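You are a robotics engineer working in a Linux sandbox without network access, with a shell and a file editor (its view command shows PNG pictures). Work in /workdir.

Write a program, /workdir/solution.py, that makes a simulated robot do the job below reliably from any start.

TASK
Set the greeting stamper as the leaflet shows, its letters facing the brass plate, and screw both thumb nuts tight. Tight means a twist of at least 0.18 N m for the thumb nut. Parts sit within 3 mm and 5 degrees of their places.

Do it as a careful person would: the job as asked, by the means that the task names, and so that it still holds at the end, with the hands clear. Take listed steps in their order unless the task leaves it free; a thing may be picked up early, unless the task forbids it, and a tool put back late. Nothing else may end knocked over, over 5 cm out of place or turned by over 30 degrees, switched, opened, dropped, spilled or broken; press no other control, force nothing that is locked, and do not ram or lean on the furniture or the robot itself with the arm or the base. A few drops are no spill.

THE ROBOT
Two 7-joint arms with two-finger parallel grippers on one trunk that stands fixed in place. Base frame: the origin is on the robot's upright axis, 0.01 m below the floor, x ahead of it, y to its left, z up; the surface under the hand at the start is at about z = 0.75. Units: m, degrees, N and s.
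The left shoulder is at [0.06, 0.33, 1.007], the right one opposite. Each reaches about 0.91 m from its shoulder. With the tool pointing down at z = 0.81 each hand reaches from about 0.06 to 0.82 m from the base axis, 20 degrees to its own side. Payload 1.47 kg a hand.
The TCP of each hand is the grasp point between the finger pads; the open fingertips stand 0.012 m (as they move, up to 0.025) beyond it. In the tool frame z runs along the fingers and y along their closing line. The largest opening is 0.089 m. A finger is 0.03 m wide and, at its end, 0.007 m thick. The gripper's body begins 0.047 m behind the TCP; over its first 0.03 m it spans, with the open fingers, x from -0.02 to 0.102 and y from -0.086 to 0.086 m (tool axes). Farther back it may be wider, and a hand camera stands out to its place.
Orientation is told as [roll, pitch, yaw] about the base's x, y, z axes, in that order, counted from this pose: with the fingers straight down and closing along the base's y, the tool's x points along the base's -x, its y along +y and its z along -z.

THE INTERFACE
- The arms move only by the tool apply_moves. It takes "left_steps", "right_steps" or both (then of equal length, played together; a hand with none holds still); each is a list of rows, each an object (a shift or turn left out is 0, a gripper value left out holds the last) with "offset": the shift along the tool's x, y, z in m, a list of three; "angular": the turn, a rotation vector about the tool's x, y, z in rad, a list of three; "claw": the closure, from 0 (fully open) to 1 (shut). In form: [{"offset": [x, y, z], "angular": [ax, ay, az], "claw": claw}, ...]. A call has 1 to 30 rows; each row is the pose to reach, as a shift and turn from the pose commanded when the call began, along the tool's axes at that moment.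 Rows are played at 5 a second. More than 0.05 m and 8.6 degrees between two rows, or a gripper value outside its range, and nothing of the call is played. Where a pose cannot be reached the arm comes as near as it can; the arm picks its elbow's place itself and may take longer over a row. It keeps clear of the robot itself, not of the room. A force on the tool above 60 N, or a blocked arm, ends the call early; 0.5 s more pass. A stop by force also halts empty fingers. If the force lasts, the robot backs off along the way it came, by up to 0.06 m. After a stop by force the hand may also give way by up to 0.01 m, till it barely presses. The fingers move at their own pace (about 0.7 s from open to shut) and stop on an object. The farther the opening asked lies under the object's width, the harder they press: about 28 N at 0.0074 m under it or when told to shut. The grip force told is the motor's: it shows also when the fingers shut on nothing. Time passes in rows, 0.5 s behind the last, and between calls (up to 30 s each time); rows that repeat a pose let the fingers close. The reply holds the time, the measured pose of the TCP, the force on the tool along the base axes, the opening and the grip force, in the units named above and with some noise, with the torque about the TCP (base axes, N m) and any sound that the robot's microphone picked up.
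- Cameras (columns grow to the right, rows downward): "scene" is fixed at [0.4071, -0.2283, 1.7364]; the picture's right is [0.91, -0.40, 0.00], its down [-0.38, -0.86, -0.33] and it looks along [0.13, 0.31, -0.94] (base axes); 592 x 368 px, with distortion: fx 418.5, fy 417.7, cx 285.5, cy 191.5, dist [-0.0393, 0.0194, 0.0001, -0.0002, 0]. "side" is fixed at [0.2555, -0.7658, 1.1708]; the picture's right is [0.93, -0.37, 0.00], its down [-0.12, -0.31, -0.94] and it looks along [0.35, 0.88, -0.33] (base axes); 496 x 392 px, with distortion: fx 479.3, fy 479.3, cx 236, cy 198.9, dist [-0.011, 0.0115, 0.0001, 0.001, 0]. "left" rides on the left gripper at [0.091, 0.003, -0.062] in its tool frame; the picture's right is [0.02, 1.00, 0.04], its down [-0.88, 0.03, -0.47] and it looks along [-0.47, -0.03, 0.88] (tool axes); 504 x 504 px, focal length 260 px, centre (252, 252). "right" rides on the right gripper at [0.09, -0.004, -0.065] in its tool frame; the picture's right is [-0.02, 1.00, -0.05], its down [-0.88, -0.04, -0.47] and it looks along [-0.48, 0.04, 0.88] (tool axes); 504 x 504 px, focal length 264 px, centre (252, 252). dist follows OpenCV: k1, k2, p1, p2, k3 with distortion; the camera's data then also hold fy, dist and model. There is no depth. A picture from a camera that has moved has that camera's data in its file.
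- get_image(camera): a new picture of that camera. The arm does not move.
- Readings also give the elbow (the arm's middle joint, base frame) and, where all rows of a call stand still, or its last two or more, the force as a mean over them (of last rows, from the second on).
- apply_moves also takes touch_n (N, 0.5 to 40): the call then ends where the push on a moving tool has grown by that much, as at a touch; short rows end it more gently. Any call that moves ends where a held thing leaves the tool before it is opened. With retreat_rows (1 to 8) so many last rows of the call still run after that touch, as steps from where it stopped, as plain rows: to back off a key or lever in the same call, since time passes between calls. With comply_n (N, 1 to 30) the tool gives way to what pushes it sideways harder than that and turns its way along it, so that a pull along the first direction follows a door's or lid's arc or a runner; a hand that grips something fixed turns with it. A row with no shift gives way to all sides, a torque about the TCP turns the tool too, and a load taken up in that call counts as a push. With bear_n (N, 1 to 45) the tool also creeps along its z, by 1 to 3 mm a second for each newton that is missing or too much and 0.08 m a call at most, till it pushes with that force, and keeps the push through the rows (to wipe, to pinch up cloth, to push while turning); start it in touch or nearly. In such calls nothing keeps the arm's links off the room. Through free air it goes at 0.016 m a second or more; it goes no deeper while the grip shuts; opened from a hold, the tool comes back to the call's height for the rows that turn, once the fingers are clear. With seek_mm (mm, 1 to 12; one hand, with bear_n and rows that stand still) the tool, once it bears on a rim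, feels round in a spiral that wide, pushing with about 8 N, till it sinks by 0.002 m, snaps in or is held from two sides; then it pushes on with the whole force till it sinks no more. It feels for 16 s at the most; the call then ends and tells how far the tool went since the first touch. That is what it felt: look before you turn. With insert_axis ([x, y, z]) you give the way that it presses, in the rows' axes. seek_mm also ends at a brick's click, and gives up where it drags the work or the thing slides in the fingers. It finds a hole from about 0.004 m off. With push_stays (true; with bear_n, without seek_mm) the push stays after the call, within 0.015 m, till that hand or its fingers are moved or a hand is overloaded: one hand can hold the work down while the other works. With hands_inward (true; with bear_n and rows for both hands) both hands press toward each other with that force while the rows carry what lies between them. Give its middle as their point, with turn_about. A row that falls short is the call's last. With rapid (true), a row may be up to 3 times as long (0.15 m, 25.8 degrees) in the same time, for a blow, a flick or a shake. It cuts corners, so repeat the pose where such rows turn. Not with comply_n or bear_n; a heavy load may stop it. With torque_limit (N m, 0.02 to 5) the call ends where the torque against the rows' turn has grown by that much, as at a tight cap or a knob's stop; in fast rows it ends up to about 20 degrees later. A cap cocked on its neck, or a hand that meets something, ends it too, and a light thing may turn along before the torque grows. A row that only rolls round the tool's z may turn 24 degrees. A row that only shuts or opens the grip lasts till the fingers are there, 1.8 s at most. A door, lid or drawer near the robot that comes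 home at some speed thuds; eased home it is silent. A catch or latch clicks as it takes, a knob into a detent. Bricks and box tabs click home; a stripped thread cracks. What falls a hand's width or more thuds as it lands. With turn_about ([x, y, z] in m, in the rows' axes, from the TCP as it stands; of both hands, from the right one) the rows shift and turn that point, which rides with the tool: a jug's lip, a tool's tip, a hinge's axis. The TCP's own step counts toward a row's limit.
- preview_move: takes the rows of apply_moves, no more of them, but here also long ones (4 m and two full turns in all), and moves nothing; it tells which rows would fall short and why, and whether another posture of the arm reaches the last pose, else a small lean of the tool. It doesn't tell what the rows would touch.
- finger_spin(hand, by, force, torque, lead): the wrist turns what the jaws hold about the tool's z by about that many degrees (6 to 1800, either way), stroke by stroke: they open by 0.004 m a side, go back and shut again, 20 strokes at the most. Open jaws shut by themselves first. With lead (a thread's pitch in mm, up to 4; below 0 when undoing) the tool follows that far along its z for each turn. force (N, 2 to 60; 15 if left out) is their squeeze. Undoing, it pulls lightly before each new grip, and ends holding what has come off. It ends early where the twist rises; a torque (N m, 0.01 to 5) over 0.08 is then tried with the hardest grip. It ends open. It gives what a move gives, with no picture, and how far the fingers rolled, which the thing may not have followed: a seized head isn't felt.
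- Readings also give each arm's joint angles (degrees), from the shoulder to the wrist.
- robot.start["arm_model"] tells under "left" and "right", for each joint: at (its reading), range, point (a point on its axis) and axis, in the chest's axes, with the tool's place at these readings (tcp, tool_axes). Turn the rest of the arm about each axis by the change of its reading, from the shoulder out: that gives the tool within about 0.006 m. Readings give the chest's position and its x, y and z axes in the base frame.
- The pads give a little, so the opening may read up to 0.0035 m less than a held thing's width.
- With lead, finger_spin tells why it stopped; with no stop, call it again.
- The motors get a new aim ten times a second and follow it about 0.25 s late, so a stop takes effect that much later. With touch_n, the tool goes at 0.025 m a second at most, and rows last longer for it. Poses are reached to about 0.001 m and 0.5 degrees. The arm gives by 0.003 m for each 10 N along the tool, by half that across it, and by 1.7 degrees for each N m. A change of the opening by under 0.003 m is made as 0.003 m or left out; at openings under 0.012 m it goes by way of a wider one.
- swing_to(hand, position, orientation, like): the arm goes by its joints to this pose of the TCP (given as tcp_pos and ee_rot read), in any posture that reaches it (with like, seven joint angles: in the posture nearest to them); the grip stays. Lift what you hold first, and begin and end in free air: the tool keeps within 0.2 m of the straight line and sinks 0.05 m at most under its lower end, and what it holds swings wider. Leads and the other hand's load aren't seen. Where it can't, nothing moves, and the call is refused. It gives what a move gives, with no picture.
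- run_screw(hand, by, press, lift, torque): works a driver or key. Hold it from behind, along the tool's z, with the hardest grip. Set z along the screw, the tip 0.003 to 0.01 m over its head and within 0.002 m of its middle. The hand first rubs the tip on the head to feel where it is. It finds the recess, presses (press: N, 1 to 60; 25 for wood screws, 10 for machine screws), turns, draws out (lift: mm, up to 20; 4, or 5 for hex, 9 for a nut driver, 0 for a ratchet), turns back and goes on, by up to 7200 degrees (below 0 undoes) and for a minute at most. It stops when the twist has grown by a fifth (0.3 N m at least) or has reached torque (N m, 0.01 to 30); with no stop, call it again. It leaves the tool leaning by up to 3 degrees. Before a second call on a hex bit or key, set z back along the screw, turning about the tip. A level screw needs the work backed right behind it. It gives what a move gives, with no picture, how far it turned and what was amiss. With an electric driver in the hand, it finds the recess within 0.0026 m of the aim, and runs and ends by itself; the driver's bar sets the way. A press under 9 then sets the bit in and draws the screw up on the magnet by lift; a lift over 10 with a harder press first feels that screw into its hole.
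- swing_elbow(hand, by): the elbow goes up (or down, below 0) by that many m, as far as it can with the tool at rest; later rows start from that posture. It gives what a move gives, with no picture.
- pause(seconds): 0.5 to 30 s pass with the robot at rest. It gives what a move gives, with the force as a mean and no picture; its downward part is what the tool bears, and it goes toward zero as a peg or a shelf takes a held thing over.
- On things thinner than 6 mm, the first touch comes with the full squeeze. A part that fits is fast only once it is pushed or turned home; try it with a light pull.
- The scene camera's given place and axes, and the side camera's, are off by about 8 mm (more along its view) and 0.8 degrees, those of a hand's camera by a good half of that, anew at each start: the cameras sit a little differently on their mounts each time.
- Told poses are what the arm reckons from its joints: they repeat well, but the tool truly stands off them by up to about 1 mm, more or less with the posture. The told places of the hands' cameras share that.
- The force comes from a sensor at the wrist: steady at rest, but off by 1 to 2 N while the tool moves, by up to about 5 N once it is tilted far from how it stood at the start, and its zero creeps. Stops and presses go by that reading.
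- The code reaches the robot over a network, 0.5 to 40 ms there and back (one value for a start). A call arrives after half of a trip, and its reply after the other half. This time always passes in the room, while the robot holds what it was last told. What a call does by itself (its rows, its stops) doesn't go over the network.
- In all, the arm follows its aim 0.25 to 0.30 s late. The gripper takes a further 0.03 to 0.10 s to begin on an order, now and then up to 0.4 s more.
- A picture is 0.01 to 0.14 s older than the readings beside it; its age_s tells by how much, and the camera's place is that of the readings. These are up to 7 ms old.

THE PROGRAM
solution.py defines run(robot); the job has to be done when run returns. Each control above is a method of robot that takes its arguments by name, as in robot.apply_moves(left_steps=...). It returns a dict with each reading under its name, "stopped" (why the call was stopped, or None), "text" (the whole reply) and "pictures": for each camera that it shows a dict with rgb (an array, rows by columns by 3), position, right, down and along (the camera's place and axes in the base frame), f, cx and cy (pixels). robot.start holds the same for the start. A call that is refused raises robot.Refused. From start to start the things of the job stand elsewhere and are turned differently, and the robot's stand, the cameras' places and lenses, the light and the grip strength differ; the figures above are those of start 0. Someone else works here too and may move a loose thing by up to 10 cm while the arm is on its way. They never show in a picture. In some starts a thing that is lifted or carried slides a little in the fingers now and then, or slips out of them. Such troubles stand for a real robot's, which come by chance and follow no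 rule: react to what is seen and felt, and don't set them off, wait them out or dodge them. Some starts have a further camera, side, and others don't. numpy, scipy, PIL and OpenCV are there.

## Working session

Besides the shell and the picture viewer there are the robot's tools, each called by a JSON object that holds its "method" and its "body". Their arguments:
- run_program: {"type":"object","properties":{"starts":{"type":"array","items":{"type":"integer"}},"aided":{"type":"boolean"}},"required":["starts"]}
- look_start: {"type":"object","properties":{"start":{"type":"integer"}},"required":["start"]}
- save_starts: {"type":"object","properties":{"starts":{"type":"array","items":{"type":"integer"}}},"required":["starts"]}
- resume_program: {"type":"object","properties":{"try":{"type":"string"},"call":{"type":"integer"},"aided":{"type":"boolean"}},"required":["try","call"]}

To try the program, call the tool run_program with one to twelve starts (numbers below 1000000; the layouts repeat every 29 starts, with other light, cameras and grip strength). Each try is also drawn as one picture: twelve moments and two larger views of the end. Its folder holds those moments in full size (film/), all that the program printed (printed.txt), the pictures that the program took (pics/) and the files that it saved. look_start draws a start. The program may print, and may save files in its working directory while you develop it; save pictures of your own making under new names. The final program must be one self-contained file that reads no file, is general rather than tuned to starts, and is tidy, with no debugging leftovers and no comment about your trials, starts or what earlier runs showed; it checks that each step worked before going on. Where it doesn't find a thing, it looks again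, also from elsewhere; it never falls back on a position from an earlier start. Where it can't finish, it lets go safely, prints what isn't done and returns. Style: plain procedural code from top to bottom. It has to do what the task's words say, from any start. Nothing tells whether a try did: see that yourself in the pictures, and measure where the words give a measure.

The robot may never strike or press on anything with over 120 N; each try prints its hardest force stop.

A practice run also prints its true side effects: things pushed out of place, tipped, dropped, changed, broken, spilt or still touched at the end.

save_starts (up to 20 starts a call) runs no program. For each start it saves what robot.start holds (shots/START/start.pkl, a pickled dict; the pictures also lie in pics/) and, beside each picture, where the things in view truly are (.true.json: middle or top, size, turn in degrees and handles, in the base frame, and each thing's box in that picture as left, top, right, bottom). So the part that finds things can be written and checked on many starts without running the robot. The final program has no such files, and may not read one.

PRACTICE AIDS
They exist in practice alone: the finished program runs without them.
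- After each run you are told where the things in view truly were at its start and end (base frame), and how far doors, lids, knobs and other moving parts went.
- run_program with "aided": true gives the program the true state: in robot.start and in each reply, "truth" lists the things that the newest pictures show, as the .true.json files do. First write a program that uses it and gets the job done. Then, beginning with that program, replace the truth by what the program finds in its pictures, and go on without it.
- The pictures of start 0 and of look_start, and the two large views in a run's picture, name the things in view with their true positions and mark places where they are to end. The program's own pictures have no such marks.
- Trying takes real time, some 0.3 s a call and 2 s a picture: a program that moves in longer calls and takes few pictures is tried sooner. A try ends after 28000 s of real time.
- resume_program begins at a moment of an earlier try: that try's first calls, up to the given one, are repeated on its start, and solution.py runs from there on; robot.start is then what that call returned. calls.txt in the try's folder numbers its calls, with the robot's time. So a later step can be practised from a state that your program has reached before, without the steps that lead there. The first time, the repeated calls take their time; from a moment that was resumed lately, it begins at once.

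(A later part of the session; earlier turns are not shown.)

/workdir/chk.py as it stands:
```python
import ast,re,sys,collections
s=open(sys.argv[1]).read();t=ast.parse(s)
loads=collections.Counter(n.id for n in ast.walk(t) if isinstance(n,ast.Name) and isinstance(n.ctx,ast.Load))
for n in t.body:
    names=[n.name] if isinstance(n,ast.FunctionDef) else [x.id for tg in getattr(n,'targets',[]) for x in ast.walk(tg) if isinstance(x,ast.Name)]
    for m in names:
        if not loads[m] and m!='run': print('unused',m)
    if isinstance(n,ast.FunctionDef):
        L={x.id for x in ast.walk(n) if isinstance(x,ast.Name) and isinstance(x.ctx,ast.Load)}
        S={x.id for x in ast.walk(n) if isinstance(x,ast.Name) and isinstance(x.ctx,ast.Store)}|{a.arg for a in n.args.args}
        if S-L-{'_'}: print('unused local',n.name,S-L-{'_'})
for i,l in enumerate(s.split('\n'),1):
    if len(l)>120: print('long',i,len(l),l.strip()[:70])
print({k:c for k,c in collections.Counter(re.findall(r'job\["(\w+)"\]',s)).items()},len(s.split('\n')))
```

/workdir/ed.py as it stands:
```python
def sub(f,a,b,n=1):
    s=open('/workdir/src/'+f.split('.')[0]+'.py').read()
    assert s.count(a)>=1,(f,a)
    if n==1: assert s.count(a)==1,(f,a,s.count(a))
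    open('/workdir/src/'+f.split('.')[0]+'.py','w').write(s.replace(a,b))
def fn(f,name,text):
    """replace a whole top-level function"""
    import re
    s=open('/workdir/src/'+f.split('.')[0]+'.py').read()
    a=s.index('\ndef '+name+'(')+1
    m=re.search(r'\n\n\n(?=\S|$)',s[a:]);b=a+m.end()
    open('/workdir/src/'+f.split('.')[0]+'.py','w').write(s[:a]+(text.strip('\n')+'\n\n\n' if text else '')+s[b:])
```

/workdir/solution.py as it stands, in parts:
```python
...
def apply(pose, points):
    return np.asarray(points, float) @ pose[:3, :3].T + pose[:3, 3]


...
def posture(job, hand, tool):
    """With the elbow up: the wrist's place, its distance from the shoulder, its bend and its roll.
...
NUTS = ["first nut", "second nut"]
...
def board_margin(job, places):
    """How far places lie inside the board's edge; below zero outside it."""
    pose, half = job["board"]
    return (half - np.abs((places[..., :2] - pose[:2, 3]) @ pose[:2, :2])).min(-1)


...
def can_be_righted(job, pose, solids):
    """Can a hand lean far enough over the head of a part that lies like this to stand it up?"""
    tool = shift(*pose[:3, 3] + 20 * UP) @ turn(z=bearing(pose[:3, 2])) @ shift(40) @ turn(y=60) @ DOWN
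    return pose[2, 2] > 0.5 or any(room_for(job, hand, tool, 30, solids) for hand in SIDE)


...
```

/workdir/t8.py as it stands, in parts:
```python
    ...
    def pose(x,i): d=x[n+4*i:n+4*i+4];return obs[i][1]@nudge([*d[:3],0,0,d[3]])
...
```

```bash
cd /workdir && sed -n 150,165p src/p1.py; echo ----; sed -n 105,145p src/p5.py; echo ----; sed -n 12,20p src/p5b.py; echo ----; sed -n 135,165p src/p6.py
```

```text
    a = np.arange(count) * 2 * np.pi / count
    return np.c_[x + radius * np.cos(a), radius * np.sin(a), 0 * a + z, -np.sin(a), np.cos(a), 0 * a]


POCKETS = (-48, -24, 0, 24, 48)
STUDS = (-78, 78)
FRAME_TOP, BLOCK_TOP, STUD_TOP = 15.5, 30, 50
BLOCK_SEAT, COVER_SEAT, NUT_SEAT, THREAD_START = 1.3, 31.8, 42.1, 47.6
HEAD_MIDDLE = 22.5
HEAD_HALF = np.array([10.8, 13.8, 7.5])

SHAPES = {
    "frame": {
        "solids": [box((-94, 94), (-23, 23), (0, FRAME_TOP))] + [cylinder(x, 3, (0, STUD_TOP)) for x in STUDS],
        "edges": np.vstack([rectangle(0, 187.7, 45.73, FRAME_TOP, (44, 12), (0.04, 0.14)),
                            rectangle(0, 187.7, 46.1, 4.5, (0, 8))]
----

def resting_faces(job, hand, name, grip, width):
    """Yield the ways to set down a part held like this, the most upright first, as (cost, pose over the origin).

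    Leaning fingers may leave it a little tilted and, a flat nut, a few mm short of the board, to settle by itself.
    """
    outline = surface_points(solids_of(job, name, np.eye(4)), 9)
    tilts = {"block": (0, 12, 90, 115, 180), "nut": (0, 25, 90, 180),
             "cover": (0, 20, 90) if abs(grip[0, 1]) > 0.99 else (0,)}[kind_of(name)]
    axes = np.eye(3)[:2] if abs(grip[2, 1]) > 0.5 else [unit(grip[:3, 1] * [1, 1, 0])]
    for angle, axis in itertools.product(sorted({side * tilt for tilt in tilts for side in (-1, 1)}, key=abs), axes):
        face = turn(*angle * axis)
        tool, foot = face @ grip, apply(face, outline)[:, 2].min()
        settling = max(foot + 1.6 - apply(tool, hand_points(job, hand, width))[:, 2].min(), 0)
        if tool[2, 2] < -0.48 and abs(tool[2, 1]) < 0.2 and settling <= 7.5 * (name in NUTS) + 2 * (hand in job["held"]):
            yield 500 * (1 - face[2, 2]) + 10 * settling, shift(z=settling - foot) @ face


def can_be_righted(job, pose, solids):
    """Can a hand lean far enough over the head of a part that lies like this to stand it up?"""
    tool = shift(*pose[:3, 3] + 20 * UP) @ turn(z=bearing(pose[:3, 2])) @ shift(40) @ turn(y=60) @ DOWN
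    return pose[2, 2] > 0.5 or any(room_for(job, hand, tool, 30, solids) for hand in SIDE)


def best_stop(job, hand, name, grip, width, spots):
    """Where and how to set down a part held like this, upright if possible, as (cost, pose); or None."""
    others, outline = other_solids(job, name), surface_points(solids_of(job, name, np.eye(4)), 9)
    yaws = np.array([turn(z=yaw) for yaw in range(0, 360, 15)])
    spots = [spot for spot in spots if norm((spot[1] - job["shoulder"][hand])[:2]) < 850]
    for (face_cost, face), (cost, place) in itertools.product(resting_faces(job, hand, name, grip, width), spots):
        poses = [pose for pose in shift(*place) @ yaws @ face
                 if reachable(job, hand, pose @ grip) and board_margin(job, apply(pose, outline)).min() > 8]
        poses.sort(key=lambda pose: (not can_be_righted(job, pose, others), abs(posture(job, hand, pose @ grip)[3] - 90)))
        for pose in poses:
            if (clearance(apply(pose, outline), others) > 28 and room_for(job, hand, pose @ grip, width, others) > 10
                    and room_for(job, hand, pose @ grip, width, job["furniture"])):
                return cost + face_cost + 100 * (not can_be_righted(job, pose, others)), pose
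    return None


def choose_grip(job, name, seat, straight=True):
----
    return (bearing((inv(start) @ job["aim"][hand])[:3, 0]) + 60) % 360 - 60


def stroke(job, hand, start, goal, step, **options):
    """Turn the held nut on, following its thread, to this angle from the start pose. Returns why it stopped, or None."""
    angle = rolled_from(job, hand, start)
    poses = [start @ turn(z=a) @ shift(z=BEAR_DOWN + THREAD_PITCH * a / 360)
             for a in np.linspace(angle, goal, 2 + int(abs(goal - angle) / step))]
    return play(job, hand, poses, pressing=True, **options)
----
                return
        elif locate(job, other):
            plan = choose_grip(job, other, np.eye(4), straight=False)
            if plan:
                job["examined"].discard(other)
                if pick(job, plan[0], other, *plan[1:]):
                    rise(job, plan[0], 25)
                    set_aside(job, plan[0], np.eye(4))
                locate(job, other)
                return


def centre_frame(job):
    """Slide the frame to lie crosswise before the robot, so that each hand has one end to itself."""
    for _ in range(5):
        frame = job["parts"]["frame"]
        places = [shift(x, 0, frame[2, 3]) @ turn(z=np.copysign(90, frame[1, 0])) for x in range(600, 700, 5)]
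        target = max(places, key=lambda pose: min(board_margin(job, apply(pose, [(-100, 0, 0), (100, 0, 0)])).min(), 50))
        distance, angle = apart(frame, target)
        if distance < 20 and angle < 10:
            return True
        if not slide_frame(job, target):
            return False
    return False


def read_order(job):
    for hand, pose in leaflet_viewpoints(job):
        for view in look_from(job, hand, pose):
            order = read_leaflet(job, view)
            if order:
```

```bash
cd /workdir && cp -r src src_bak7 && python - <<'E'
from ed import *
sub('p1','HEAD_HALF = np.array([10.8, 13.8, 7.5])\n','')
sub('p5','''        if tool[2, 2] < -0.48 and abs(tool[2, 1]) < 0.2 and settling <= 7.5 * (name in NUTS) + 2 * (hand in job["held"]):
''','''        allowed = 7.5 * (name in NUTS) + 2 * (hand in job["held"])
        if tool[2, 2] < -0.48 and abs(tool[2, 1]) < 0.2 and settling <= allowed:
''')
sub('p5','''        poses.sort(key=lambda pose: (not can_be_righted(job, pose, others), abs(posture(job, hand, pose @ grip)[3] - 90)))
''','''        poses.sort(key=lambda pose: (not can_be_righted(job, pose, others),
                                     abs(posture(job, hand, pose @ grip)[3] - 90)))
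''')
sub('p5b','''"""Turn the held nut on, following its thread, to this angle from the start pose. Returns why it stopped, or None."""''','''"""Turn the held nut along its thread to this angle from the start pose. Returns why it stopped, or None."""''')
sub('p6','''        target = max(places, key=lambda pose: min(board_margin(job, apply(pose, [(-100, 0, 0), (100, 0, 0)])).min(), 50))
''','''        ends = [(-100, 0, 0), (100, 0, 0)]
        target = max(places, key=lambda pose: min(board_margin(job, apply(pose, ends)).min(), 50))
''')
E
cat src/p[1-5].py src/p5b.py src/p6.py | python -c "import sys; open('solution.py','w').write(sys.stdin.read().rstrip()+'\n')"; python chk.py solution.py; sed -n 1,290p solution.py
```

```text
{'scale': 27, 'parts': 51, 'fitted': 14, 'camera': 6, 'held': 16, 'reply': 14, 'shoulder': 11, 'board_top': 18, 'aim': 26, 'robot': 7, 'furniture': 11, 'told_camera': 4, 'finger_sights': 2, 'hue_shift': 3, 'grey': 2, 'board': 6, 'leaflet': 5, 'examined': 5, 'tried': 2, 'grip_width': 6, 'twists': 5} 1880
"""Assemble the greeting stamper: five type blocks, the cover and two thumb nuts.

Lengths are in mm and angles in degrees, except at the robot's interface.
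Poses are 4x4 matrices in the base frame. All that is known is kept in the dict `job`.
"""
import functools
import itertools

import cv2
import numpy as np
from numpy.linalg import inv, norm
from scipy.spatial.transform import Rotation

SIDE = {"left": 1, "right": -1}
OTHER = {"left": "right", "right": "left"}
DOWN = np.diag([-1.0, 1.0, -1.0, 1.0])
UP = np.array([0.0, 0.0, 1.0])


# ---------------------------------------------------------------- geometry

def nudge(values):
    """Pose(s) from shift and rotation vector, given as the last axis of six values."""
    values = np.asarray(values, float)
    rows = values.reshape(-1, 6)
    poses = np.tile(np.eye(4), (len(rows), 1, 1))
    poses[:, :3, :3] = Rotation.from_rotvec(rows[:, 3:], degrees=True).as_matrix()
    poses[:, :3, 3] = rows[:, :3]
    return poses.reshape(values.shape[:-1] + (4, 4))


def shift(x=0.0, y=0.0, z=0.0):
    pose = np.eye(4)
    pose[:3, 3] = x, y, z
    return pose


def turn(x=0.0, y=0.0, z=0.0):
    return nudge([0, 0, 0, x, y, z])


def moved_to(pose, position):
    return shift(*(position - pose[:3, 3])) @ pose


def apply(pose, points):
    return np.asarray(points, float) @ pose[:3, :3].T + pose[:3, 3]


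def rotation_vector(pose):
    return Rotation.from_matrix(pose[:3, :3]).as_rotvec(degrees=True)


def apart(first, second):
    """Distance and angle between two poses."""
    between = inv(first) @ second
    return norm(between[:3, 3]), norm(rotation_vector(between))


def unit(vector):
    return vector / np.maximum(norm(vector, axis=-1, keepdims=True), 1e-9)


def bearing(vector):
    return np.degrees(np.arctan2(vector[1], vector[0]))


def wrap(angle, period=360):
    return (angle + period / 2) % period - period / 2


def lean_of(axis):
    """The rotation vector that tips the vertical over into this axis."""
    angle = np.degrees(np.arccos(np.clip(axis[2], -1, 1)))
    return unit(np.array([-axis[1], axis[0], 0.0])) * angle


def lean_and_yaw(pose):
    lean = lean_of(pose[:3, 2])
    return lean, bearing((turn(*-lean) @ pose)[:3, 0])


def box(x, y, z, rounded=False):
    """A solid from its three extents: (pose, half sizes, is it an upright cylinder)."""
    extents = np.array([x, y, z], float)
    return shift(*extents.mean(1)), np.ptp(extents, axis=1) / 2, rounded


def cylinder(x, radius, z):
    return box((x - radius, x + radius), (-radius, radius), z, True)


def clearance(points, solids):
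    """The least distance from the points to the solids, below zero inside one."""
    least = np.inf
    middle = points.mean(0)
    extent = norm(points - middle, axis=1).max()
    for pose, half, rounded in solids:
        if norm(pose[:3, 3] - middle) - norm(half) - extent > min(least, 40):
            continue
        local = (points - pose[:3, 3]) @ pose[:3, :3]
        over = np.abs(local) - half
        if rounded:
            over = np.c_[np.hypot(local[:, 0], local[:, 1]) - half[0], over[:, 2]]
        least = min(least, (norm(np.maximum(over, 0), axis=1) + np.minimum(over.max(1), 0)).min())
    return min(least, 40)


def hidden(eye, points, solids, margin):
    """Which points the solids, grown by the margin, hide from the eye, or from each of a column of eyes."""
    covered = np.zeros(np.shape(points - eye)[:-1], bool)
    for pose, half, rounded in solids:
        origin = (eye - pose[:3, 3]) @ pose[:3, :3]
        rays = (points - pose[:3, 3]) @ pose[:3, :3] - origin
        enter, leave = 0.0, 1.0
        with np.errstate(all="ignore"):
            for axis in range(3):
                middle, width = -origin[..., axis] / rays[..., axis], (half[axis] + margin) / np.abs(rays[..., axis])
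                enter, leave = np.fmax(enter, middle - width), np.fmin(leave, middle + width)
            if rounded:
                a, b, c = ((u * v)[..., :2].sum(-1) for u, v in ((rays, rays), (rays, origin), (origin, origin)))
                root = np.sqrt(b * b - a * (c - (half[0] + margin) ** 2))
                enter, leave = np.maximum(enter, (-b - root) / a), np.minimum(leave, (root - b) / a)
        covered |= enter < leave
    return covered


# ---------------------------------------------------------------- shapes of the parts and the hand
# An edge sample is a point and its direction. The parts' sizes are multiplied by job["scale"].
# The brass plate and the blocks' front letters lie on each part's -y side.
# A loose part's first solid is its head, by which it is gripped, and the second its body.

def line(start, end, count, trim=0.12):
    start, end = np.array(start, float), np.array(end, float)
    points = start + (end - start) * np.linspace(trim, 1 - trim, count)[:, None]
    return np.c_[points, np.tile(unit(end - start), (count, 1))]


def rectangle(x, length, width, z, counts, trims=(0.14, 0.14)):
    corners = [(x + a * length / 2, b * width / 2, z) for a, b in ((-1, -1), (1, -1), (1, 1), (-1, 1))]
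    return np.vstack([line(corners[i], corners[(i + 1) % 4], counts[i % 2], trims[i % 2]) for i in range(4)])


def uprights(length, width, z, count):
    return np.vstack([line((a * length / 2, b * width / 2, z[0]), (a * length / 2, b * width / 2, z[1]), count)
                      for a in (-1, 1) for b in (-1, 1)])


def circle(x, radius, z, count):
    a = np.arange(count) * 2 * np.pi / count
    return np.c_[x + radius * np.cos(a), radius * np.sin(a), 0 * a + z, -np.sin(a), np.cos(a), 0 * a]


POCKETS = (-48, -24, 0, 24, 48)
STUDS = (-78, 78)
FRAME_TOP, BLOCK_TOP, STUD_TOP = 15.5, 30, 50
BLOCK_SEAT, COVER_SEAT, NUT_SEAT, THREAD_START = 1.3, 31.8, 42.1, 47.6
HEAD_MIDDLE = 22.5

SHAPES = {
    "frame": {
        "solids": [box((-94, 94), (-23, 23), (0, FRAME_TOP))] + [cylinder(x, 3, (0, STUD_TOP)) for x in STUDS],
        "edges": np.vstack([rectangle(0, 187.7, 45.73, FRAME_TOP, (44, 12), (0.04, 0.14)),
                            rectangle(0, 187.7, 46.1, 4.5, (0, 8))]
                           + [line((a * 34, b * 23.05, 4.5), (a * 86, b * 23.05, 4.5), 14, 0)
                              for a in (-1, 1) for b in (-1, 1)]
                           + [rectangle(x, 18.72, 22.65, FRAME_TOP, (5, 6)) for x in POCKETS]
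                           + [circle(x * 1.002, 2, 49.7, 10) for x in STUDS]),
        "barrels": [(x, 3.1, heights, count) for x in STUDS for heights, count in (((17, 44), 8), ((43.5, 48), 4))]},
    "block": {
        "solids": [box((-10.8, 10.8), (-13.8, 13.8), (15, BLOCK_TOP)), box((-9, 9), (-11, 11), (0, 15))],
        "edges": np.vstack([rectangle(0, 21.5, 27.6, 30.35, (9, 11)), rectangle(0, 21.9, 28, 15.3, (9, 11)),
                            rectangle(0, 18.2, 22.1, 3.3, (6, 8)),
                            uprights(21.6, 27.7, (15, BLOCK_TOP), 6), uprights(18.2, 22.1, (3, 15), 5)]),
        "barrels": []},
    "cover": {
        "solids": [cylinder(0, 15, (39, 50)), box((-94, 94), (-14, 14), (0, 10)), cylinder(0, 11, (10, 56))],
        "edges": np.vstack([rectangle(0, 187.65, 27.9, z, (36, 8), (0.04, 0.2)) for z in (0.1, 10)]
                           + [circle(x, 3.2, 10, 14) for x in STUDS] + [circle(0, 14.9, 50, 24)]),
        "barrels": [(0, 14.9, (41, 50), 4)]},
    "nut": {
        "solids": [cylinder(0, 12.9, (4.6, 12)), cylinder(0, 7, (0, 12.9))],
        "edges": np.vstack([circle(0, 12.75, 4.55, 30), circle(0, 12.1, 12.95, 36), circle(0, 2.9, 12.9, 16),
                            circle(0, 7, 0, 16), circle(0, 3.2, 0.25, 16)]),
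        "barrels": [(0, 12.85, (5, 12), 4)]},
}

# Outline of one finger in the tool frame, fully open and shut.
FINGER_EDGES = {
    "open": np.vstack([line((-14.45, 44.43, -22), (-14.45, 44.43, 6), 24, 0),
                       line((-10.5, 44.29, 10.53), (10.5, 44.29, 10.53), 16, 0),
                       line((15.12, 46.5, 10.53), (15.12, 49.8, 10.53), 5, 0),
                       line((15.85, 51.35, -4), (15.85, 51.35, 7.5), 10, 0)]),
    "shut": np.vstack([line((15.07, 2.2, 22.66), (15.07, 5.2, 22.66), 5, 0),
                       line((15.97, 5.98, 6), (15.97, 5.98, 21), 10, 0),
                       line((10.22, 8, 10.52), (10.22, 11, 10.52), 5, 0),
                       line((8.13, 12.92, -12), (8.13, 12.92, 5), 12, 0)]),
}
FULL_OPENING = 88.8


def kind_of(name):
    """Parts are named like "frame", "red block" or "first nut"."""
    return name.split()[-1]


def solids_of(job, name, pose):
    scale = job["scale"]
    return [(pose @ shift(*place[:3, 3] * scale), half * scale, rounded)
            for place, half, rounded in SHAPES[kind_of(name)]["solids"]]


def other_solids(job, *left_out):
    return [solid for name, pose in job["parts"].items() if name not in left_out
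            for solid in solids_of(job, name, pose)]


def put(job, name, pose):
    """Note a part's pose. The frame stands level, and what is fitted to it goes with it."""
    if name == "frame":
        pose = shift(*pose[:3, 3]) @ turn(z=bearing(pose[:3, 0]))
        job["parts"].update({other: pose @ seat for other, seat in job["fitted"].items()})
    job["parts"][name] = pose


def fingertip(opening):
    """How far the fingertips stand beyond the TCP at this opening."""
    return np.sqrt(55 ** 2 - (opening / 2 - 8.95) ** 2) - 30.2


def hand_solids(opening):
    """Fingers, links and body in the tool frame."""
    inner, tip = opening / 2, fingertip(opening)
    solids = [box((-38, 38), (-56, 56), (-150, -47))]
    for side in (-1, 1):
        solids += [box((-15.2, 15.2), (side * inner, side * (inner + 7)), (tip - 14, tip)),
                   box((-16, 16), (side * inner, side * (inner + 13)), (tip - 48, tip - 14)),
                   box((-19, 19), (side * (inner - 3), side * (inner + 24)), (-50, tip - 46)),
                   box((-12, 12), (side * inner, side * (inner * 0.6 + 60)), (-80, tip - 60))]
    return solids


def surface_points(solids, spacing):
    clouds = []
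    for pose, half, rounded in solids:
        step = spacing * max(1, half.min() / 10)
        grid = np.array(list(itertools.product(*[np.linspace(-1, 1, int(2 * h / step) + 2) for h in half])))
        grid = grid[np.abs(grid).max(1) == 1]
        if rounded:
            grid[:, :2] /= np.maximum(norm(grid[:, :2], axis=1, keepdims=True), 1)
        clouds.append(apply(pose, grid * half))
    return np.vstack(clouds)


@functools.cache
def gripper_points(opening):
    plug, bracket = box((-66, -38), (-28, 28), (-120, -70)), box((38, 85), (-10, 10), (-120, -85))
    return surface_points(hand_solids(opening) + [plug, bracket, cylinder(0, 45, (-290, -150))], 9)


CAMERA_POINTS = surface_points([box((-15, 15), (-15, 15), (-28, 2))], 9)


def hand_points(job, hand, opening):
    """Points all over the hand and its camera, in the tool frame."""
    return np.vstack([gripper_points(round(opening)), apply(job["camera"][hand], CAMERA_POINTS)])


def held_by(job, hand):
    return job["held"][hand][0] if hand in job["held"] else None


def laden_points(job, hand):
    """Points all over the hand as it is now and over what it holds, in the tool frame."""
    load = [surface_points(solids_of(job, *job["held"][hand]), 9)] if hand in job["held"] else []
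    return np.vstack([hand_points(job, hand, opening_of(job, hand))] + load)


# ---------------------------------------------------------------- moving the arms

def tool_pose(job, hand):
    reply = job["reply"]
    pose = shift(*np.array(reply[hand + "_tcp_pos"]) * 1000)
    pose[:3, :3] = Rotation.from_euler("xyz", reply[hand + "_ee_rot"], degrees=True).as_matrix()
    return pose @ DOWN


def opening_of(job, hand):
    return job["reply"][hand + "_width"] * 1000
```

{"method": "run_program", "body": {"starts": [70,71,72,73,74,75,76,77,78,79,80,81]}}

```text
start 70: the program ran to its end; ended at 1575 s after 839 calls; force stops 0; side effects: none; picture: runs/058_start70/film.png
truly, at the start (base frame, m): stamper frame middle [0.664, 0.066, 0.774], turned 71.0 degrees; red type block middle [0.544, -0.186, 0.764], turned 32.0 degrees; purple type block middle [0.507, 0.212, 0.757], turned -111.0 degrees; green type block middle [0.768, 0.205, 0.764], turned -92.0 degrees; blue type block middle [0.497, 0.042, 0.757], turned -82.0 degrees; orange type block middle [0.568, -0.256, 0.764], turned 90.0 degrees; stamper cover middle [0.765, -0.042, 0.777], turned -41.0 degrees; thumb nut middle [0.656, -0.159, 0.755], turned 89.0 degrees; thumb nut middle [0.647, -0.259, 0.755], turned -166.0 degrees; stamper parts board middle [0.692, -0.005, 0.746], turned -90.0 degrees
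truly, at the end (base frame, m): stamper frame middle [0.598, 0.0, 0.774], turned 91.0 degrees; red type block middle [0.599, -0.049, 0.766], turned 91.0 degrees; purple type block middle [0.598, -0.025, 0.766], turned 91.0 degrees; green type block middle [0.598, 0.0, 0.766], turned 91.0 degrees; blue type block middle [0.598, 0.025, 0.766], turned 90.0 degrees; orange type block middle [0.597, 0.049, 0.766], turned 91.0 degrees; stamper cover middle [0.597, 0.0, 0.81], turned -89.0 degrees; thumb nut middle [0.597, 0.08, 0.798], turned -134.0 degrees; thumb nut middle [0.599, -0.08, 0.798], turned 169.0 degrees; painted t-shirt middle [0.645, 0.565, 0.774], its own corners (two of the hem, then the upper outer ends) [[0.724, 0.57, 0.744], [0.652, 0.561, 0.744], [0.596, 0.663, 0.744], [0.701, 0.489, 0.744]], the middle of its top edge [0.561, 0.587, 0.748], 20% lying open
The stamper is set. The nuts bore 0.37 and 0.32 N m.

start 71: the program ran to its end; ended at 1218 s after 656 calls; force stops 0; side effects: none; picture: runs/058_start71/film.png
truly, at the start (base frame, m): stamper frame middle [0.603, -0.024, 0.772], turned 73.0 degrees; red type block middle [0.701, 0.205, 0.761], turned 60.0 degrees; blue type block middle [0.553, 0.25, 0.761], turned 128.0 degrees; green type block middle [0.491, -0.053, 0.761], turned -32.0 degrees; orange type block middle [0.461, -0.27, 0.761], turned -121.0 degrees; purple type block middle [0.522, -0.121, 0.761], turned 14.0 degrees; stamper cover middle [0.766, 0.162, 0.775], turned -100.0 degrees; thumb nut middle [0.746, -0.159, 0.752], turned -145.0 degrees; thumb nut middle [0.648, -0.286, 0.752], turned -101.0 degrees; stamper parts board middle [0.629, 0.0, 0.742], turned -96.0 degrees; painted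 t-shirt middle [0.655, 0.575, 0.771], its own corners (two of the hem, then the upper outer ends) [[0.734, 0.572, 0.741], [0.662, 0.57, 0.741], [0.615, 0.677, 0.741], [0.703, 0.493, 0.741]], the middle of its top edge [0.574, 0.604, 0.745], 20% lying open
truly, at the end (base frame, m): stamper frame middle [0.601, 0.0, 0.772], turned 90.0 degrees; red type block middle [0.601, -0.051, 0.763], turned 90.0 degrees; blue type block middle [0.601, -0.026, 0.763], turned 91.0 degrees; green type block middle [0.601, 0.0, 0.763], turned 90.0 degrees; orange type block middle [0.6, 0.025, 0.763], turned 90.0 degrees; purple type block middle [0.601, 0.05, 0.763], turned 90.0 degrees; stamper cover middle [0.6, 0.0, 0.809], turned -90.0 degrees; thumb nut middle [0.6, 0.082, 0.796], turned 94.0 degrees; thumb nut middle [0.601, -0.083, 0.797], turned 118.0 degrees; painted t-shirt middle [0.655, 0.575, 0.771], its own corners (two of the hem, then the upper outer ends) [[0.734, 0.572, 0.741], [0.662, 0.57, 0.741], [0.615, 0.677, 0.741], [0.703, 0.493, 0.741]], the middle of its top edge [0.574, 0.604, 0.745], 20% lying open
The stamper is set. The nuts bore 0.30 and 0.34 N m.

start 72: the program ran to its end; ended at 1165 s after 637 calls; force stops 0; side effects: none; picture: runs/058_start72/film.png
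truly, at the start (base frame, m): stamper frame middle [0.653, 0.111, 0.763], turned 97.0 degrees; red type block middle [0.551, -0.199, 0.753], turned -64.0 degrees; blue type block middle [0.52, 0.181, 0.753], turned -165.0 degrees; green type block middle [0.685, 0.337, 0.753], turned -91.0 degrees; orange type block middle [0.521, 0.249, 0.753], turned -23.0 degrees; purple type block middle [0.547, -0.1, 0.753], turned 163.0 degrees; stamper cover middle [0.751, -0.005, 0.766], turned -86.0 degrees; thumb nut middle [0.641, -0.049, 0.743], turned -107.0 degrees; thumb nut middle [0.624, -0.257, 0.743], turned 3.0 degrees; stamper parts board middle [0.66, 0.065, 0.734], turned -87.0 degrees; painted t-shirt middle [0.586, 0.632, 0.763], its own corners (two of the hem, then the upper outer ends) [[0.664, 0.641, 0.732], [0.593, 0.629, 0.732], [0.531, 0.728, 0.732], [0.645, 0.558, 0.732]], the middle of its top edge [0.501, 0.65, 0.736], 20% lying open
truly, at the end (base frame, m): stamper frame middle [0.6, 0.001, 0.763], turned 91.0 degrees; red type block middle [0.601, -0.05, 0.754], turned 91.0 degrees; blue type block middle [0.601, -0.025, 0.754], turned 91.0 degrees; green type block middle [0.6, 0.001, 0.754], turned 91.0 degrees; orange type block middle [0.6, 0.026, 0.754], turned 91.0 degrees; purple type block middle [0.599, 0.051, 0.754], turned 91.0 degrees; stamper cover middle [0.6, 0.001, 0.799], turned -89.0 degrees; thumb nut middle [0.599, 0.083, 0.787], turned 92.0 degrees; thumb nut middle [0.602, -0.081, 0.788], turned 57.0 degrees; painted t-shirt middle [0.586, 0.632, 0.763], its own corners (two of the hem, then the upper outer ends) [[0.664, 0.641, 0.732], [0.593, 0.629, 0.732], [0.531, 0.728, 0.732], [0.645, 0.558, 0.732]], the middle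 of its top edge [0.501, 0.65, 0.736], 20% lying open
The stamper is set. The nuts bore 0.31 and 0.30 N m.

start 73: the program ran to its end; ended at 1663 s after 905 calls; force stops 0; side effects: none; picture: runs/058_start73/film.png
truly, at the start (base frame, m): stamper frame middle [0.596, -0.113, 0.761], turned -95.0 degrees; red type block middle [0.443, -0.271, 0.742], turned 2.0 degrees; orange type block middle [0.506, 0.185, 0.752], turned 133.0 degrees; green type block middle [0.591, 0.131, 0.752], turned -36.0 degrees; blue type block middle [0.498, -0.109, 0.752], turned 78.0 degrees; purple type block middle [0.509, -0.219, 0.752], turned 170.0 degrees; stamper cover middle [0.728, 0.058, 0.764], turned 104.0 degrees; thumb nut middle [0.709, -0.08, 0.744], turned 81.0 degrees; thumb nut middle [0.711, -0.386, 0.744], turned 1.0 degrees; stamper parts board middle [0.627, -0.1, 0.735], turned -91.0 degrees
truly, at the end (base frame, m): stamper frame middle [0.602, -0.001, 0.761], turned -91.0 degrees; red type block middle [0.602, 0.045, 0.754], turned -91.0 degrees; orange type block middle [0.602, 0.022, 0.754], turned -91.0 degrees; green type block middle [0.602, -0.001, 0.753], turned -91.0 degrees; blue type block middle [0.602, -0.024, 0.753], turned -90.0 degrees; purple type block middle [0.602, -0.047, 0.753], turned -91.0 degrees; stamper cover middle [0.602, -0.001, 0.795], turned 89.0 degrees; thumb nut middle [0.603, 0.073, 0.784], turned -23.0 degrees; thumb nut middle [0.601, -0.075, 0.784], turned -100.0 degrees; painted t-shirt middle [0.608, 0.471, 0.763], its own corners (two of the hem, then the upper outer ends) [[0.687, 0.473, 0.733], [0.614, 0.467, 0.733], [0.562, 0.571, 0.733], [0.66, 0.392, 0.733]], the middle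 of its top edge [0.525, 0.496, 0.737], 20% lying open
The stamper is set. The nuts bore 0.29 and 0.27 N m.

start 74: the program ran to its end; ended at 1540 s after 875 calls; force stops 0; side effects: none; picture: runs/058_start74/film.png
truly, at the start (base frame, m): stamper frame middle [0.59, 0.154, 0.763], turned 112.0 degrees; red type block middle [0.682, 0.414, 0.753], turned -14.0 degrees; orange type block middle [0.478, 0.053, 0.743], turned 13.0 degrees; green type block middle [0.518, 0.138, 0.753], turned 155.0 degrees; purple type block middle [0.528, -0.186, 0.753], turned 11.0 degrees; blue type block middle [0.572, 0.421, 0.753], turned -41.0 degrees; stamper cover middle [0.684, 0.212, 0.766], turned 93.0 degrees; thumb nut middle [0.755, -0.017, 0.744], turned 52.0 degrees; thumb nut middle [0.628, -0.126, 0.744], turned -10.0 degrees; stamper parts board middle [0.645, 0.158, 0.735], turned -90.0 degrees
truly, at the end (base frame, m): stamper frame middle [0.601, -0.001, 0.763], turned 90.0 degrees; red type block middle [0.602, -0.05, 0.755], turned 91.0 degrees; orange type block middle [0.602, -0.026, 0.755], turned 90.0 degrees; green type block middle [0.602, -0.001, 0.755], turned 90.0 degrees; purple type block middle [0.601, 0.024, 0.755], turned 90.0 degrees; blue type block middle [0.601, 0.048, 0.755], turned 90.0 degrees; stamper cover middle [0.601, -0.001, 0.799], turned 90.0 degrees; thumb nut middle [0.601, 0.078, 0.787], turned 8.0 degrees; thumb nut middle [0.602, -0.08, 0.787], turned 131.0 degrees; stamper parts board middle [0.645, 0.158, 0.735], turned -90.0 degrees; painted t-shirt middle [0.597, 0.729, 0.764], its own corners (two of the hem, then the upper outer ends) [[0.677, 0.734, 0.734], [0.604, 0.725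, 0.733], [0.548, 0.827, 0.733], [0.653, 0.652, 0.733]], the middle of its top edge [0.514, 0.751, 0.737], 20% lying open
The stamper is set. The nuts bore 0.21 and 0.27 N m.

start 75: the program ran to its end; ended at 1517 s after 810 calls; force stops 0; side effects: none; picture: runs/058_start75/film.png
truly, at the start (base frame, m): stamper frame middle [0.643, -0.04, 0.76], turned -93.0 degrees; red type block middle [0.558, 0.251, 0.751], turned -165.0 degrees; purple type block middle [0.509, -0.32, 0.751], turned 163.0 degrees; green type block middle [0.548, 0.067, 0.751], turned 173.0 degrees; blue type block middle [0.568, -0.149, 0.751], turned 179.0 degrees; orange type block middle [0.64, 0.187, 0.751], turned -39.0 degrees; stamper cover middle [0.778, 0.016, 0.763], turned -115.0 degrees; thumb nut middle [0.644, -0.185, 0.743], turned -86.0 degrees; thumb nut middle [0.685, -0.293, 0.743], turned -50.0 degrees; stamper parts board middle [0.673, -0.021, 0.734], turned -95.0 degrees
truly, at the end (base frame, m): stamper frame middle [0.6, 0.0, 0.76], turned -89.0 degrees; red type block middle [0.6, 0.045, 0.752], turned -89.0 degrees; purple type block middle [0.6, 0.023, 0.752], turned -89.0 degrees; green type block middle [0.6, 0.001, 0.752], turned -89.0 degrees; blue type block middle [0.601, -0.022, 0.752], turned -89.0 degrees; orange type block middle [0.601, -0.044, 0.752], turned -89.0 degrees; stamper cover middle [0.6, 0.001, 0.793], turned -89.0 degrees; thumb nut middle [0.599, 0.073, 0.782], turned -123.0 degrees; thumb nut middle [0.601, -0.072, 0.782], turned -7.0 degrees; painted t-shirt middle [0.692, 0.571, 0.763], its own corners (two of the hem, then the upper outer ends) [[0.771, 0.568, 0.733], [0.698, 0.566, 0.732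], [0.652, 0.673, 0.732], [0.739, 0.489, 0.732]], the middle of its top edge [0.611, 0.601, 0.736], 20% lying open
The stamper is set. The nuts bore 0.30 and 0.41 N m.

start 76: the program ran to its end; ended at 1733 s after 971 calls; force stops 0; side effects: none; picture: runs/058_start76/film.png
truly, at the start (base frame, m): stamper frame middle [0.616, 0.141, 0.777], turned 90.0 degrees; red type block middle [0.586, 0.359, 0.768], turned -51.0 degrees; purple type block middle [0.494, 0.189, 0.768], turned 17.0 degrees; blue type block middle [0.604, -0.208, 0.768], turned 5.0 degrees; orange type block middle [0.544, 0.007, 0.768], turned 175.0 degrees; green type block middle [0.483, 0.321, 0.768], turned 47.0 degrees; stamper cover middle [0.699, 0.137, 0.78], turned 95.0 degrees; thumb nut middle [0.76, 0.17, 0.76], turned -128.0 degrees; thumb nut middle [0.655, -0.183, 0.76], turned -158.0 degrees; stamper parts board middle [0.636, 0.115, 0.751], turned -83.0 degrees
truly, at the end (base frame, m): stamper frame middle [0.6, 0.001, 0.777], turned 91.0 degrees; red type block middle [0.601, -0.044, 0.77], turned 91.0 degrees; purple type block middle [0.6, -0.021, 0.77], turned 91.0 degrees; blue type block middle [0.6, 0.001, 0.77], turned 91.0 degrees; orange type block middle [0.599, 0.024, 0.77], turned 91.0 degrees; green type block middle [0.599, 0.047, 0.77], turned 91.0 degrees; stamper cover middle [0.6, 0.001, 0.81], turned 91.0 degrees; thumb nut middle [0.599, 0.075, 0.799], turned -2.0 degrees; thumb nut middle [0.601, -0.072, 0.799], turned 18.0 degrees; painted t-shirt middle [0.535, 0.675, 0.78], its own corners (two of the hem, then the upper outer ends) [[0.613, 0.688, 0.75], [0.542, 0.672, 0.75], [0.475, 0.767, 0.749], [0.598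, 0.604, 0.749]], the middle of its top edge [0.449, 0.688, 0.753], 20% lying open; stamper parts board middle [0.636, 0.115, 0.751], turned -83.0 degrees
The stamper is set. The nuts bore 0.28 and 0.29 N m.

start 77: the program ran to its end; ended at 1335 s after 737 calls; force stops 0; side effects: none; picture: runs/058_start77/film.png
truly, at the start (base frame, m): stamper frame middle [0.641, -0.092, 0.763], turned -85.0 degrees; red type block middle [0.533, -0.335, 0.754], turned -20.0 degrees; blue type block middle [0.488, -0.097, 0.748], turned -38.0 degrees; green type block middle [0.539, -0.114, 0.754], turned 94.0 degrees; orange type block middle [0.691, 0.19, 0.754], turned -39.0 degrees; purple type block middle [0.488, 0.152, 0.748], turned -38.0 degrees; stamper cover middle [0.748, 0.079, 0.766], turned 22.0 degrees; thumb nut middle [0.748, -0.161, 0.745], turned -64.0 degrees; thumb nut middle [0.756, -0.325, 0.745], turned 16.0 degrees; stamper parts board middle [0.675, -0.072, 0.736], turned -99.0 degrees
truly, at the end (base frame, m): stamper frame middle [0.61, 0.0, 0.763], turned -90.0 degrees; red type block middle [0.61, 0.047, 0.755], turned -90.0 degrees; blue type block middle [0.61, 0.024, 0.755], turned -90.0 degrees; green type block middle [0.61, 0.0, 0.755], turned -90.0 degrees; orange type block middle [0.61, -0.023, 0.755], turned -89.0 degrees; purple type block middle [0.61, -0.047, 0.755], turned -90.0 degrees; stamper cover middle [0.61, 0.0, 0.798], turned 90.0 degrees; thumb nut middle [0.61, 0.076, 0.787], turned -121.0 degrees; thumb nut middle [0.61, -0.076, 0.786], turned -69.0 degrees; painted t-shirt middle [0.724, 0.498, 0.765], its own corners (two of the hem, then the upper outer ends) [[0.802, 0.49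, 0.734], [0.73, 0.493, 0.734], [0.691, 0.603, 0.734], [0.765, 0.413, 0.734]], the middle of its top edge [0.645, 0.533, 0.738], 20% lying open
The stamper is set. The nuts bore 0.36 and 0.37 N m.

start 78: the program ran to its end; ended at 1494 s after 806 calls; force stops 0; side effects: none; picture: runs/058_start78/film.png
truly, at the start (base frame, m): stamper frame middle [0.584, 0.105, 0.762], turned -81.0 degrees; red type block middle [0.447, -0.048, 0.743], turned -163.0 degrees; purple type block middle [0.544, -0.213, 0.752], turned 27.0 degrees; green type block middle [0.521, 0.341, 0.752], turned 87.0 degrees; orange type block middle [0.529, 0.108, 0.752], turned -86.0 degrees; blue type block middle [0.642, 0.282, 0.752], turned 18.0 degrees; stamper cover middle [0.743, 0.112, 0.764], turned 88.0 degrees; thumb nut middle [0.69, -0.043, 0.744], turned 6.0 degrees; thumb nut middle [0.611, -0.166, 0.744], turned 67.0 degrees; stamper parts board middle [0.627, 0.083, 0.735], turned -91.0 degrees
truly, at the end (base frame, m): stamper frame middle [0.601, -0.001, 0.762], turned -89.0 degrees; red type block middle [0.6, 0.044, 0.754], turned -89.0 degrees; purple type block middle [0.6, 0.022, 0.754], turned -89.0 degrees; green type block middle [0.601, -0.001, 0.754], turned -89.0 degrees; orange type block middle [0.601, -0.023, 0.754], turned -89.0 degrees; blue type block middle [0.601, -0.046, 0.754], turned -90.0 degrees; stamper cover middle [0.602, -0.001, 0.794], turned 90.0 degrees; thumb nut middle [0.6, 0.072, 0.784], turned -150.0 degrees; thumb nut middle [0.602, -0.074, 0.783], turned 71.0 degrees; painted t-shirt middle [0.591, 0.659, 0.764], its own corners (two of the hem, then the upper outer ends) [[0.67, 0.662, 0.734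], [0.598, 0.655, 0.734], [0.543, 0.758, 0.734], [0.645, 0.581, 0.734]], the middle of its top edge [0.508, 0.682, 0.738], 20% lying open
The stamper is set. The nuts bore 0.29 and 0.33 N m.

start 79: the program ran to its end; ended at 1570 s after 875 calls; force stops 0; side effects: none; picture: runs/058_start79/film.png
truly, at the start (base frame, m): stamper frame middle [0.651, -0.065, 0.772], turned -102.0 degrees; red type block middle [0.397, -0.196, 0.756], turned -162.0 degrees; orange type block middle [0.483, -0.393, 0.752], turned -137.0 degrees; green type block middle [0.789, 0.112, 0.762], turned 87.0 degrees; purple type block middle [0.523, 0.122, 0.756], turned 92.0 degrees; blue type block middle [0.49, -0.067, 0.756], turned 99.0 degrees; stamper cover middle [0.771, -0.003, 0.775], turned 83.0 degrees; thumb nut middle [0.716, -0.268, 0.754], turned 172.0 degrees; thumb nut middle [0.697, -0.403, 0.754], turned -60.0 degrees; stamper parts board middle [0.673, -0.095, 0.745], turned -93.0 degrees
truly, at the end (base frame, m): stamper frame middle [0.603, 0.0, 0.772], turned -90.0 degrees; red type block middle [0.603, 0.047, 0.764], turned -90.0 degrees; orange type block middle [0.603, 0.024, 0.764], turned -90.0 degrees; green type block middle [0.603, 0.0, 0.764], turned -90.0 degrees; purple type block middle [0.603, -0.023, 0.764], turned -90.0 degrees; blue type block middle [0.603, -0.046, 0.764], turned -90.0 degrees; stamper cover middle [0.603, 0.0, 0.806], turned 90.0 degrees; thumb nut middle [0.603, 0.076, 0.795], turned -70.0 degrees; thumb nut middle [0.603, -0.076, 0.795], turned 4.0 degrees; painted t-shirt middle [0.66, 0.477, 0.773], its own corners (two of the hem, then the upper outer ends) [[0.739, 0.477, 0.743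], [0.667, 0.473, 0.743], [0.616, 0.578, 0.743], [0.71, 0.397, 0.743]], the middle of its top edge [0.577, 0.504, 0.747], 20% lying open
The stamper is set. The nuts bore 0.31 and 0.27 N m.

start 80: the program ran to its end; ended at 1649 s after 926 calls; force stops 0; side effects: none; picture: runs/058_start80/film.png
truly, at the start (base frame, m): stamper frame middle [0.709, 0.191, 0.782], turned 86.0 degrees; red type block middle [0.365, 0.04, 0.766], turned 150.0 degrees; orange type block middle [0.527, 0.038, 0.772], turned -161.0 degrees; green type block middle [0.616, 0.386, 0.772], turned -179.0 degrees; blue type block middle [0.501, 0.207, 0.766], turned -78.0 degrees; purple type block middle [0.513, 0.355, 0.769], turned -124.0 degrees; stamper cover middle [0.779, 0.083, 0.786], turned 71.0 degrees; thumb nut middle [0.747, -0.096, 0.763], turned 26.0 degrees; thumb nut middle [0.644, -0.144, 0.763], turned 94.0 degrees; stamper parts board middle [0.665, 0.129, 0.753], turned -94.0 degrees
truly, at the end (base frame, m): stamper frame middle [0.6, -0.001, 0.782], turned 90.0 degrees; red type block middle [0.6, -0.052, 0.774], turned 90.0 degrees; orange type block middle [0.6, -0.027, 0.774], turned 91.0 degrees; green type block middle [0.6, -0.002, 0.774], turned 91.0 degrees; blue type block middle [0.6, 0.024, 0.774], turned 90.0 degrees; purple type block middle [0.6, 0.049, 0.773], turned 90.0 degrees; stamper cover middle [0.6, -0.001, 0.819], turned 90.0 degrees; thumb nut middle [0.6, 0.081, 0.807], turned -94.0 degrees; thumb nut middle [0.6, -0.084, 0.807], turned -52.0 degrees; stamper parts board middle [0.665, 0.129, 0.753], turned -94.0 degrees; painted t-shirt middle [0.66, 0.701, 0.782], its own corners (two of the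 hem, then the upper outer ends) [[0.739, 0.7, 0.751], [0.667, 0.697, 0.751], [0.617, 0.803, 0.751], [0.709, 0.621, 0.751]], the middle of its top edge [0.578, 0.729, 0.755], 20% lying open
The stamper is set. The nuts bore 0.26 and 0.24 N m.

start 81: the program ran to its end; ended at 1342 s after 728 calls; force stops 0; side effects: none; picture: runs/058_start81/film.png
truly, at the start (base frame, m): stamper frame middle [0.579, 0.135, 0.771], turned -70.0 degrees; red type block middle [0.557, 0.033, 0.762], turned 50.0 degrees; orange type block middle [0.41, -0.007, 0.756], turned 161.0 degrees; green type block middle [0.485, 0.371, 0.762], turned -13.0 degrees; blue type block middle [0.472, 0.162, 0.762], turned -173.0 degrees; purple type block middle [0.582, 0.359, 0.762], turned 156.0 degrees; stamper cover middle [0.696, 0.158, 0.774], turned -87.0 degrees; thumb nut middle [0.74, 0.023, 0.753], turned -91.0 degrees; thumb nut middle [0.594, -0.149, 0.753], turned 91.0 degrees; stamper parts board middle [0.619, 0.116, 0.744], turned -89.0 degrees
truly, at the end (base frame, m): stamper frame middle [0.601, 0.0, 0.771], turned -90.0 degrees; red type block middle [0.601, 0.047, 0.763], turned -90.0 degrees; orange type block middle [0.601, 0.023, 0.763], turned -90.0 degrees; green type block middle [0.601, 0.0, 0.763], turned -90.0 degrees; blue type block middle [0.601, -0.024, 0.763], turned -89.0 degrees; purple type block middle [0.602, -0.047, 0.763], turned -90.0 degrees; stamper cover middle [0.602, 0.0, 0.805], turned -90.0 degrees; thumb nut middle [0.601, 0.076, 0.794], turned -46.0 degrees; thumb nut middle [0.602, -0.076, 0.794], turned 55.0 degrees; painted t-shirt middle [0.567, 0.686, 0.773], its own corners (two of the hem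, then the upper outer ends) [[0.646, 0.691, 0.743], [0.574, 0.682, 0.743], [0.516, 0.783, 0.742], [0.623, 0.61, 0.742]], the middle of its top edge [0.483, 0.707, 0.746], 20% lying open; stamper parts board middle [0.62, 0.116, 0.744], turned -89.0 degrees
The stamper is set. The nuts bore 0.37 and 0.50 N m.
```

View /workdir/runs/058_start74/film.png

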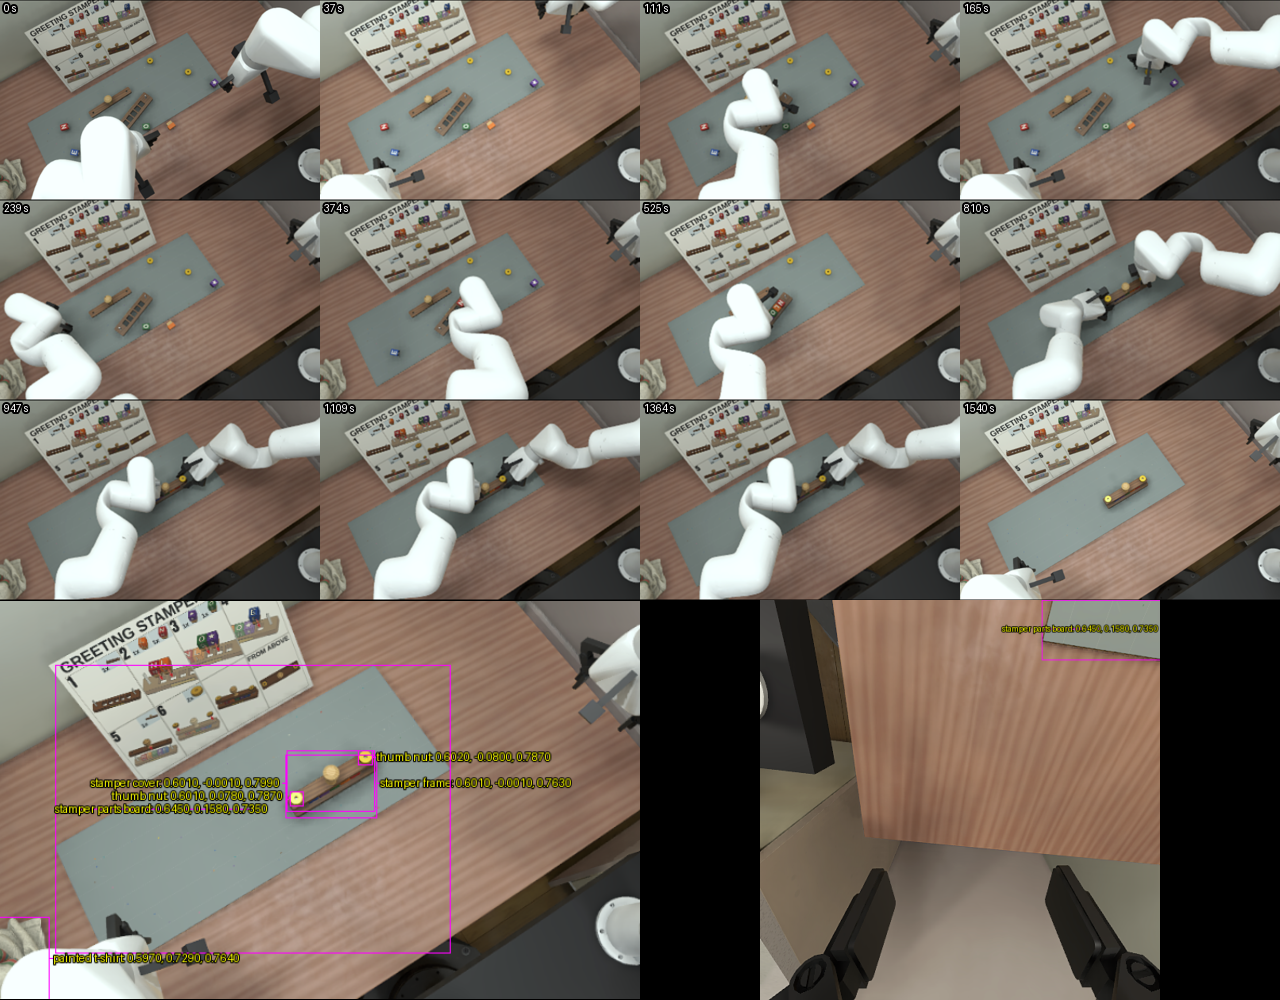

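```bash
cd /workdir; ls runs/058_start74; ls runs/058_start74/film; ls runs/058_start74/pics | head -20; ls runs/058_start74/pics | wc -l; head -c 1500 runs/058_start74/calls.txt; echo; cat runs/058_start74/printed.txt; cat slips.py
```

```text
calls.txt
film
film.png
pics
printed.txt
solution.py
00_0s.png
01_37s.png
02_111s.png
03_165s.png
04_239s.png
05_374s.png
06_525s.png
07_810s.png
08_947s.png
09_1109s.png
10_1364s.png
11_1540s.png
000_left.json
000_left.png
000_right.json
000_right.png
000_scene.json
000_scene.png
000_side.json
000_side.png
001_left.json
001_left.png
002_right.json
002_right.png
011_left.json
011_left.png
014_left.json
014_left.png
018_left.json
018_left.png
021_left.json
021_left.png
196
1 0.1 s get_image
2 0.1 s get_image
3 2.9 s apply_moves
4 4.8 s swing_to
5 7.6 s apply_moves
6 9.3 s swing_to
7 11.8 s apply_moves
8 12.8 s pause
9 12.9 s get_image
10 15.1 s apply_moves
11 16.1 s pause
12 16.1 s get_image
13 18.9 s apply_moves
14 19.9 s pause
15 19.9 s get_image
16 22.1 s apply_moves
17 23.1 s pause
18 23.1 s get_image
19 24.9 s apply_moves
20 25.9 s pause
21 25.9 s get_image
22 27.7 s apply_moves
23 31.5 s apply_moves
24 34.1 s apply_moves
25 35.1 s pause
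26 35.1 s get_image
27 37.3 s apply_moves
28 38.3 s pause
29 38.3 s get_image
30 41.1 s apply_moves
31 42.1 s pause
32 42.1 s get_image
33 44.3 s apply_moves
34 45.3 s pause
35 45.3 s get_image
36 47.1 s apply_moves
37 48.1 s pause
38 48.1 s get_image
39 49.9 s apply_moves
40 83.1 s apply_moves
41 84.1 s pause
42 84.1 s get_image
43 88.5 s apply_moves
44 89.6 s pause
45 89.6 s get_image
46 94.0 s apply_moves
47 95.0 s pause
48 95.0 s get_image
49 100.0 s apply_moves
50 105.5 s apply_moves
51 107.5 s swing_to
52 111.3 s apply_moves
53 112.3 s pause
54 112.3 s get_image
55 116.7 s apply_moves
56 117.7 s pause
57 117.8 s get_image
58 122.2 s apply_moves
59 123.2 s pause
60 123.2 s get_image
61 130.2 s apply_moves
62 131.2 s pause
63 131.3 s get_image
64 137.3 s apply_moves
65 138.3 s pause
66 138.4 s get_image
67 142.2 s apply_moves
68 143.2 s pause
69 143.2 s get_image
70 144.9 s apply_moves
71 145.9 s pause
72 145.9 s get_image
73 149.4 s apply_moves
74 153.0 s apply_moves
75 154.0 s pause
76 154.0 s get_im
The stamper is set. The nuts bore 0.21 and 0.27 N m.
import glob,re,sys
for f in sorted(glob.glob('runs/0*/log.txt')):
    if f.split('/')[1]<sys.argv[1]: continue
    out=[];h0=None
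    for l in open(f):
        m=re.search(r'pick (\w+) (.*?) -> True +\(.*?<(\S+) (\S+) (\S+) (.)(\S+),(\S+) y',l)
        if 'CHECKPOINT nuts' in l: break
        if m and m[2]!='frame': out.append(m[2][:3]+('%s%.0f'%(m[6],abs(float(m[8]))) if abs(float(m[8]))>1 else ''));h0=[float(m[k]) for k in (3,5,8)];t0=float(l.split()[0])
        m=re.search(r'row (\d+) .*left the tool',l)
        if m: out[-1]+='!!r'+m[1]
        m=re.search(r'check_hold +-> True +<(\S+) (\S+) (\S+) .(\S+),(\S+) y',l)
        if m:
            h=[float(m[k]) for k in (1,3,5)]
            if max(abs(h[0]-h0[0]),abs(h[1]-h0[1]),abs(h[2]-h0[2])/2)>1.6: out[-1]+='(%.0f,%.0f,%.0fd)'%tuple(a-b for a,b in zip(h,h0))
            h0=h
    if out: print(f.split('/')[1],' '.join(out))
```

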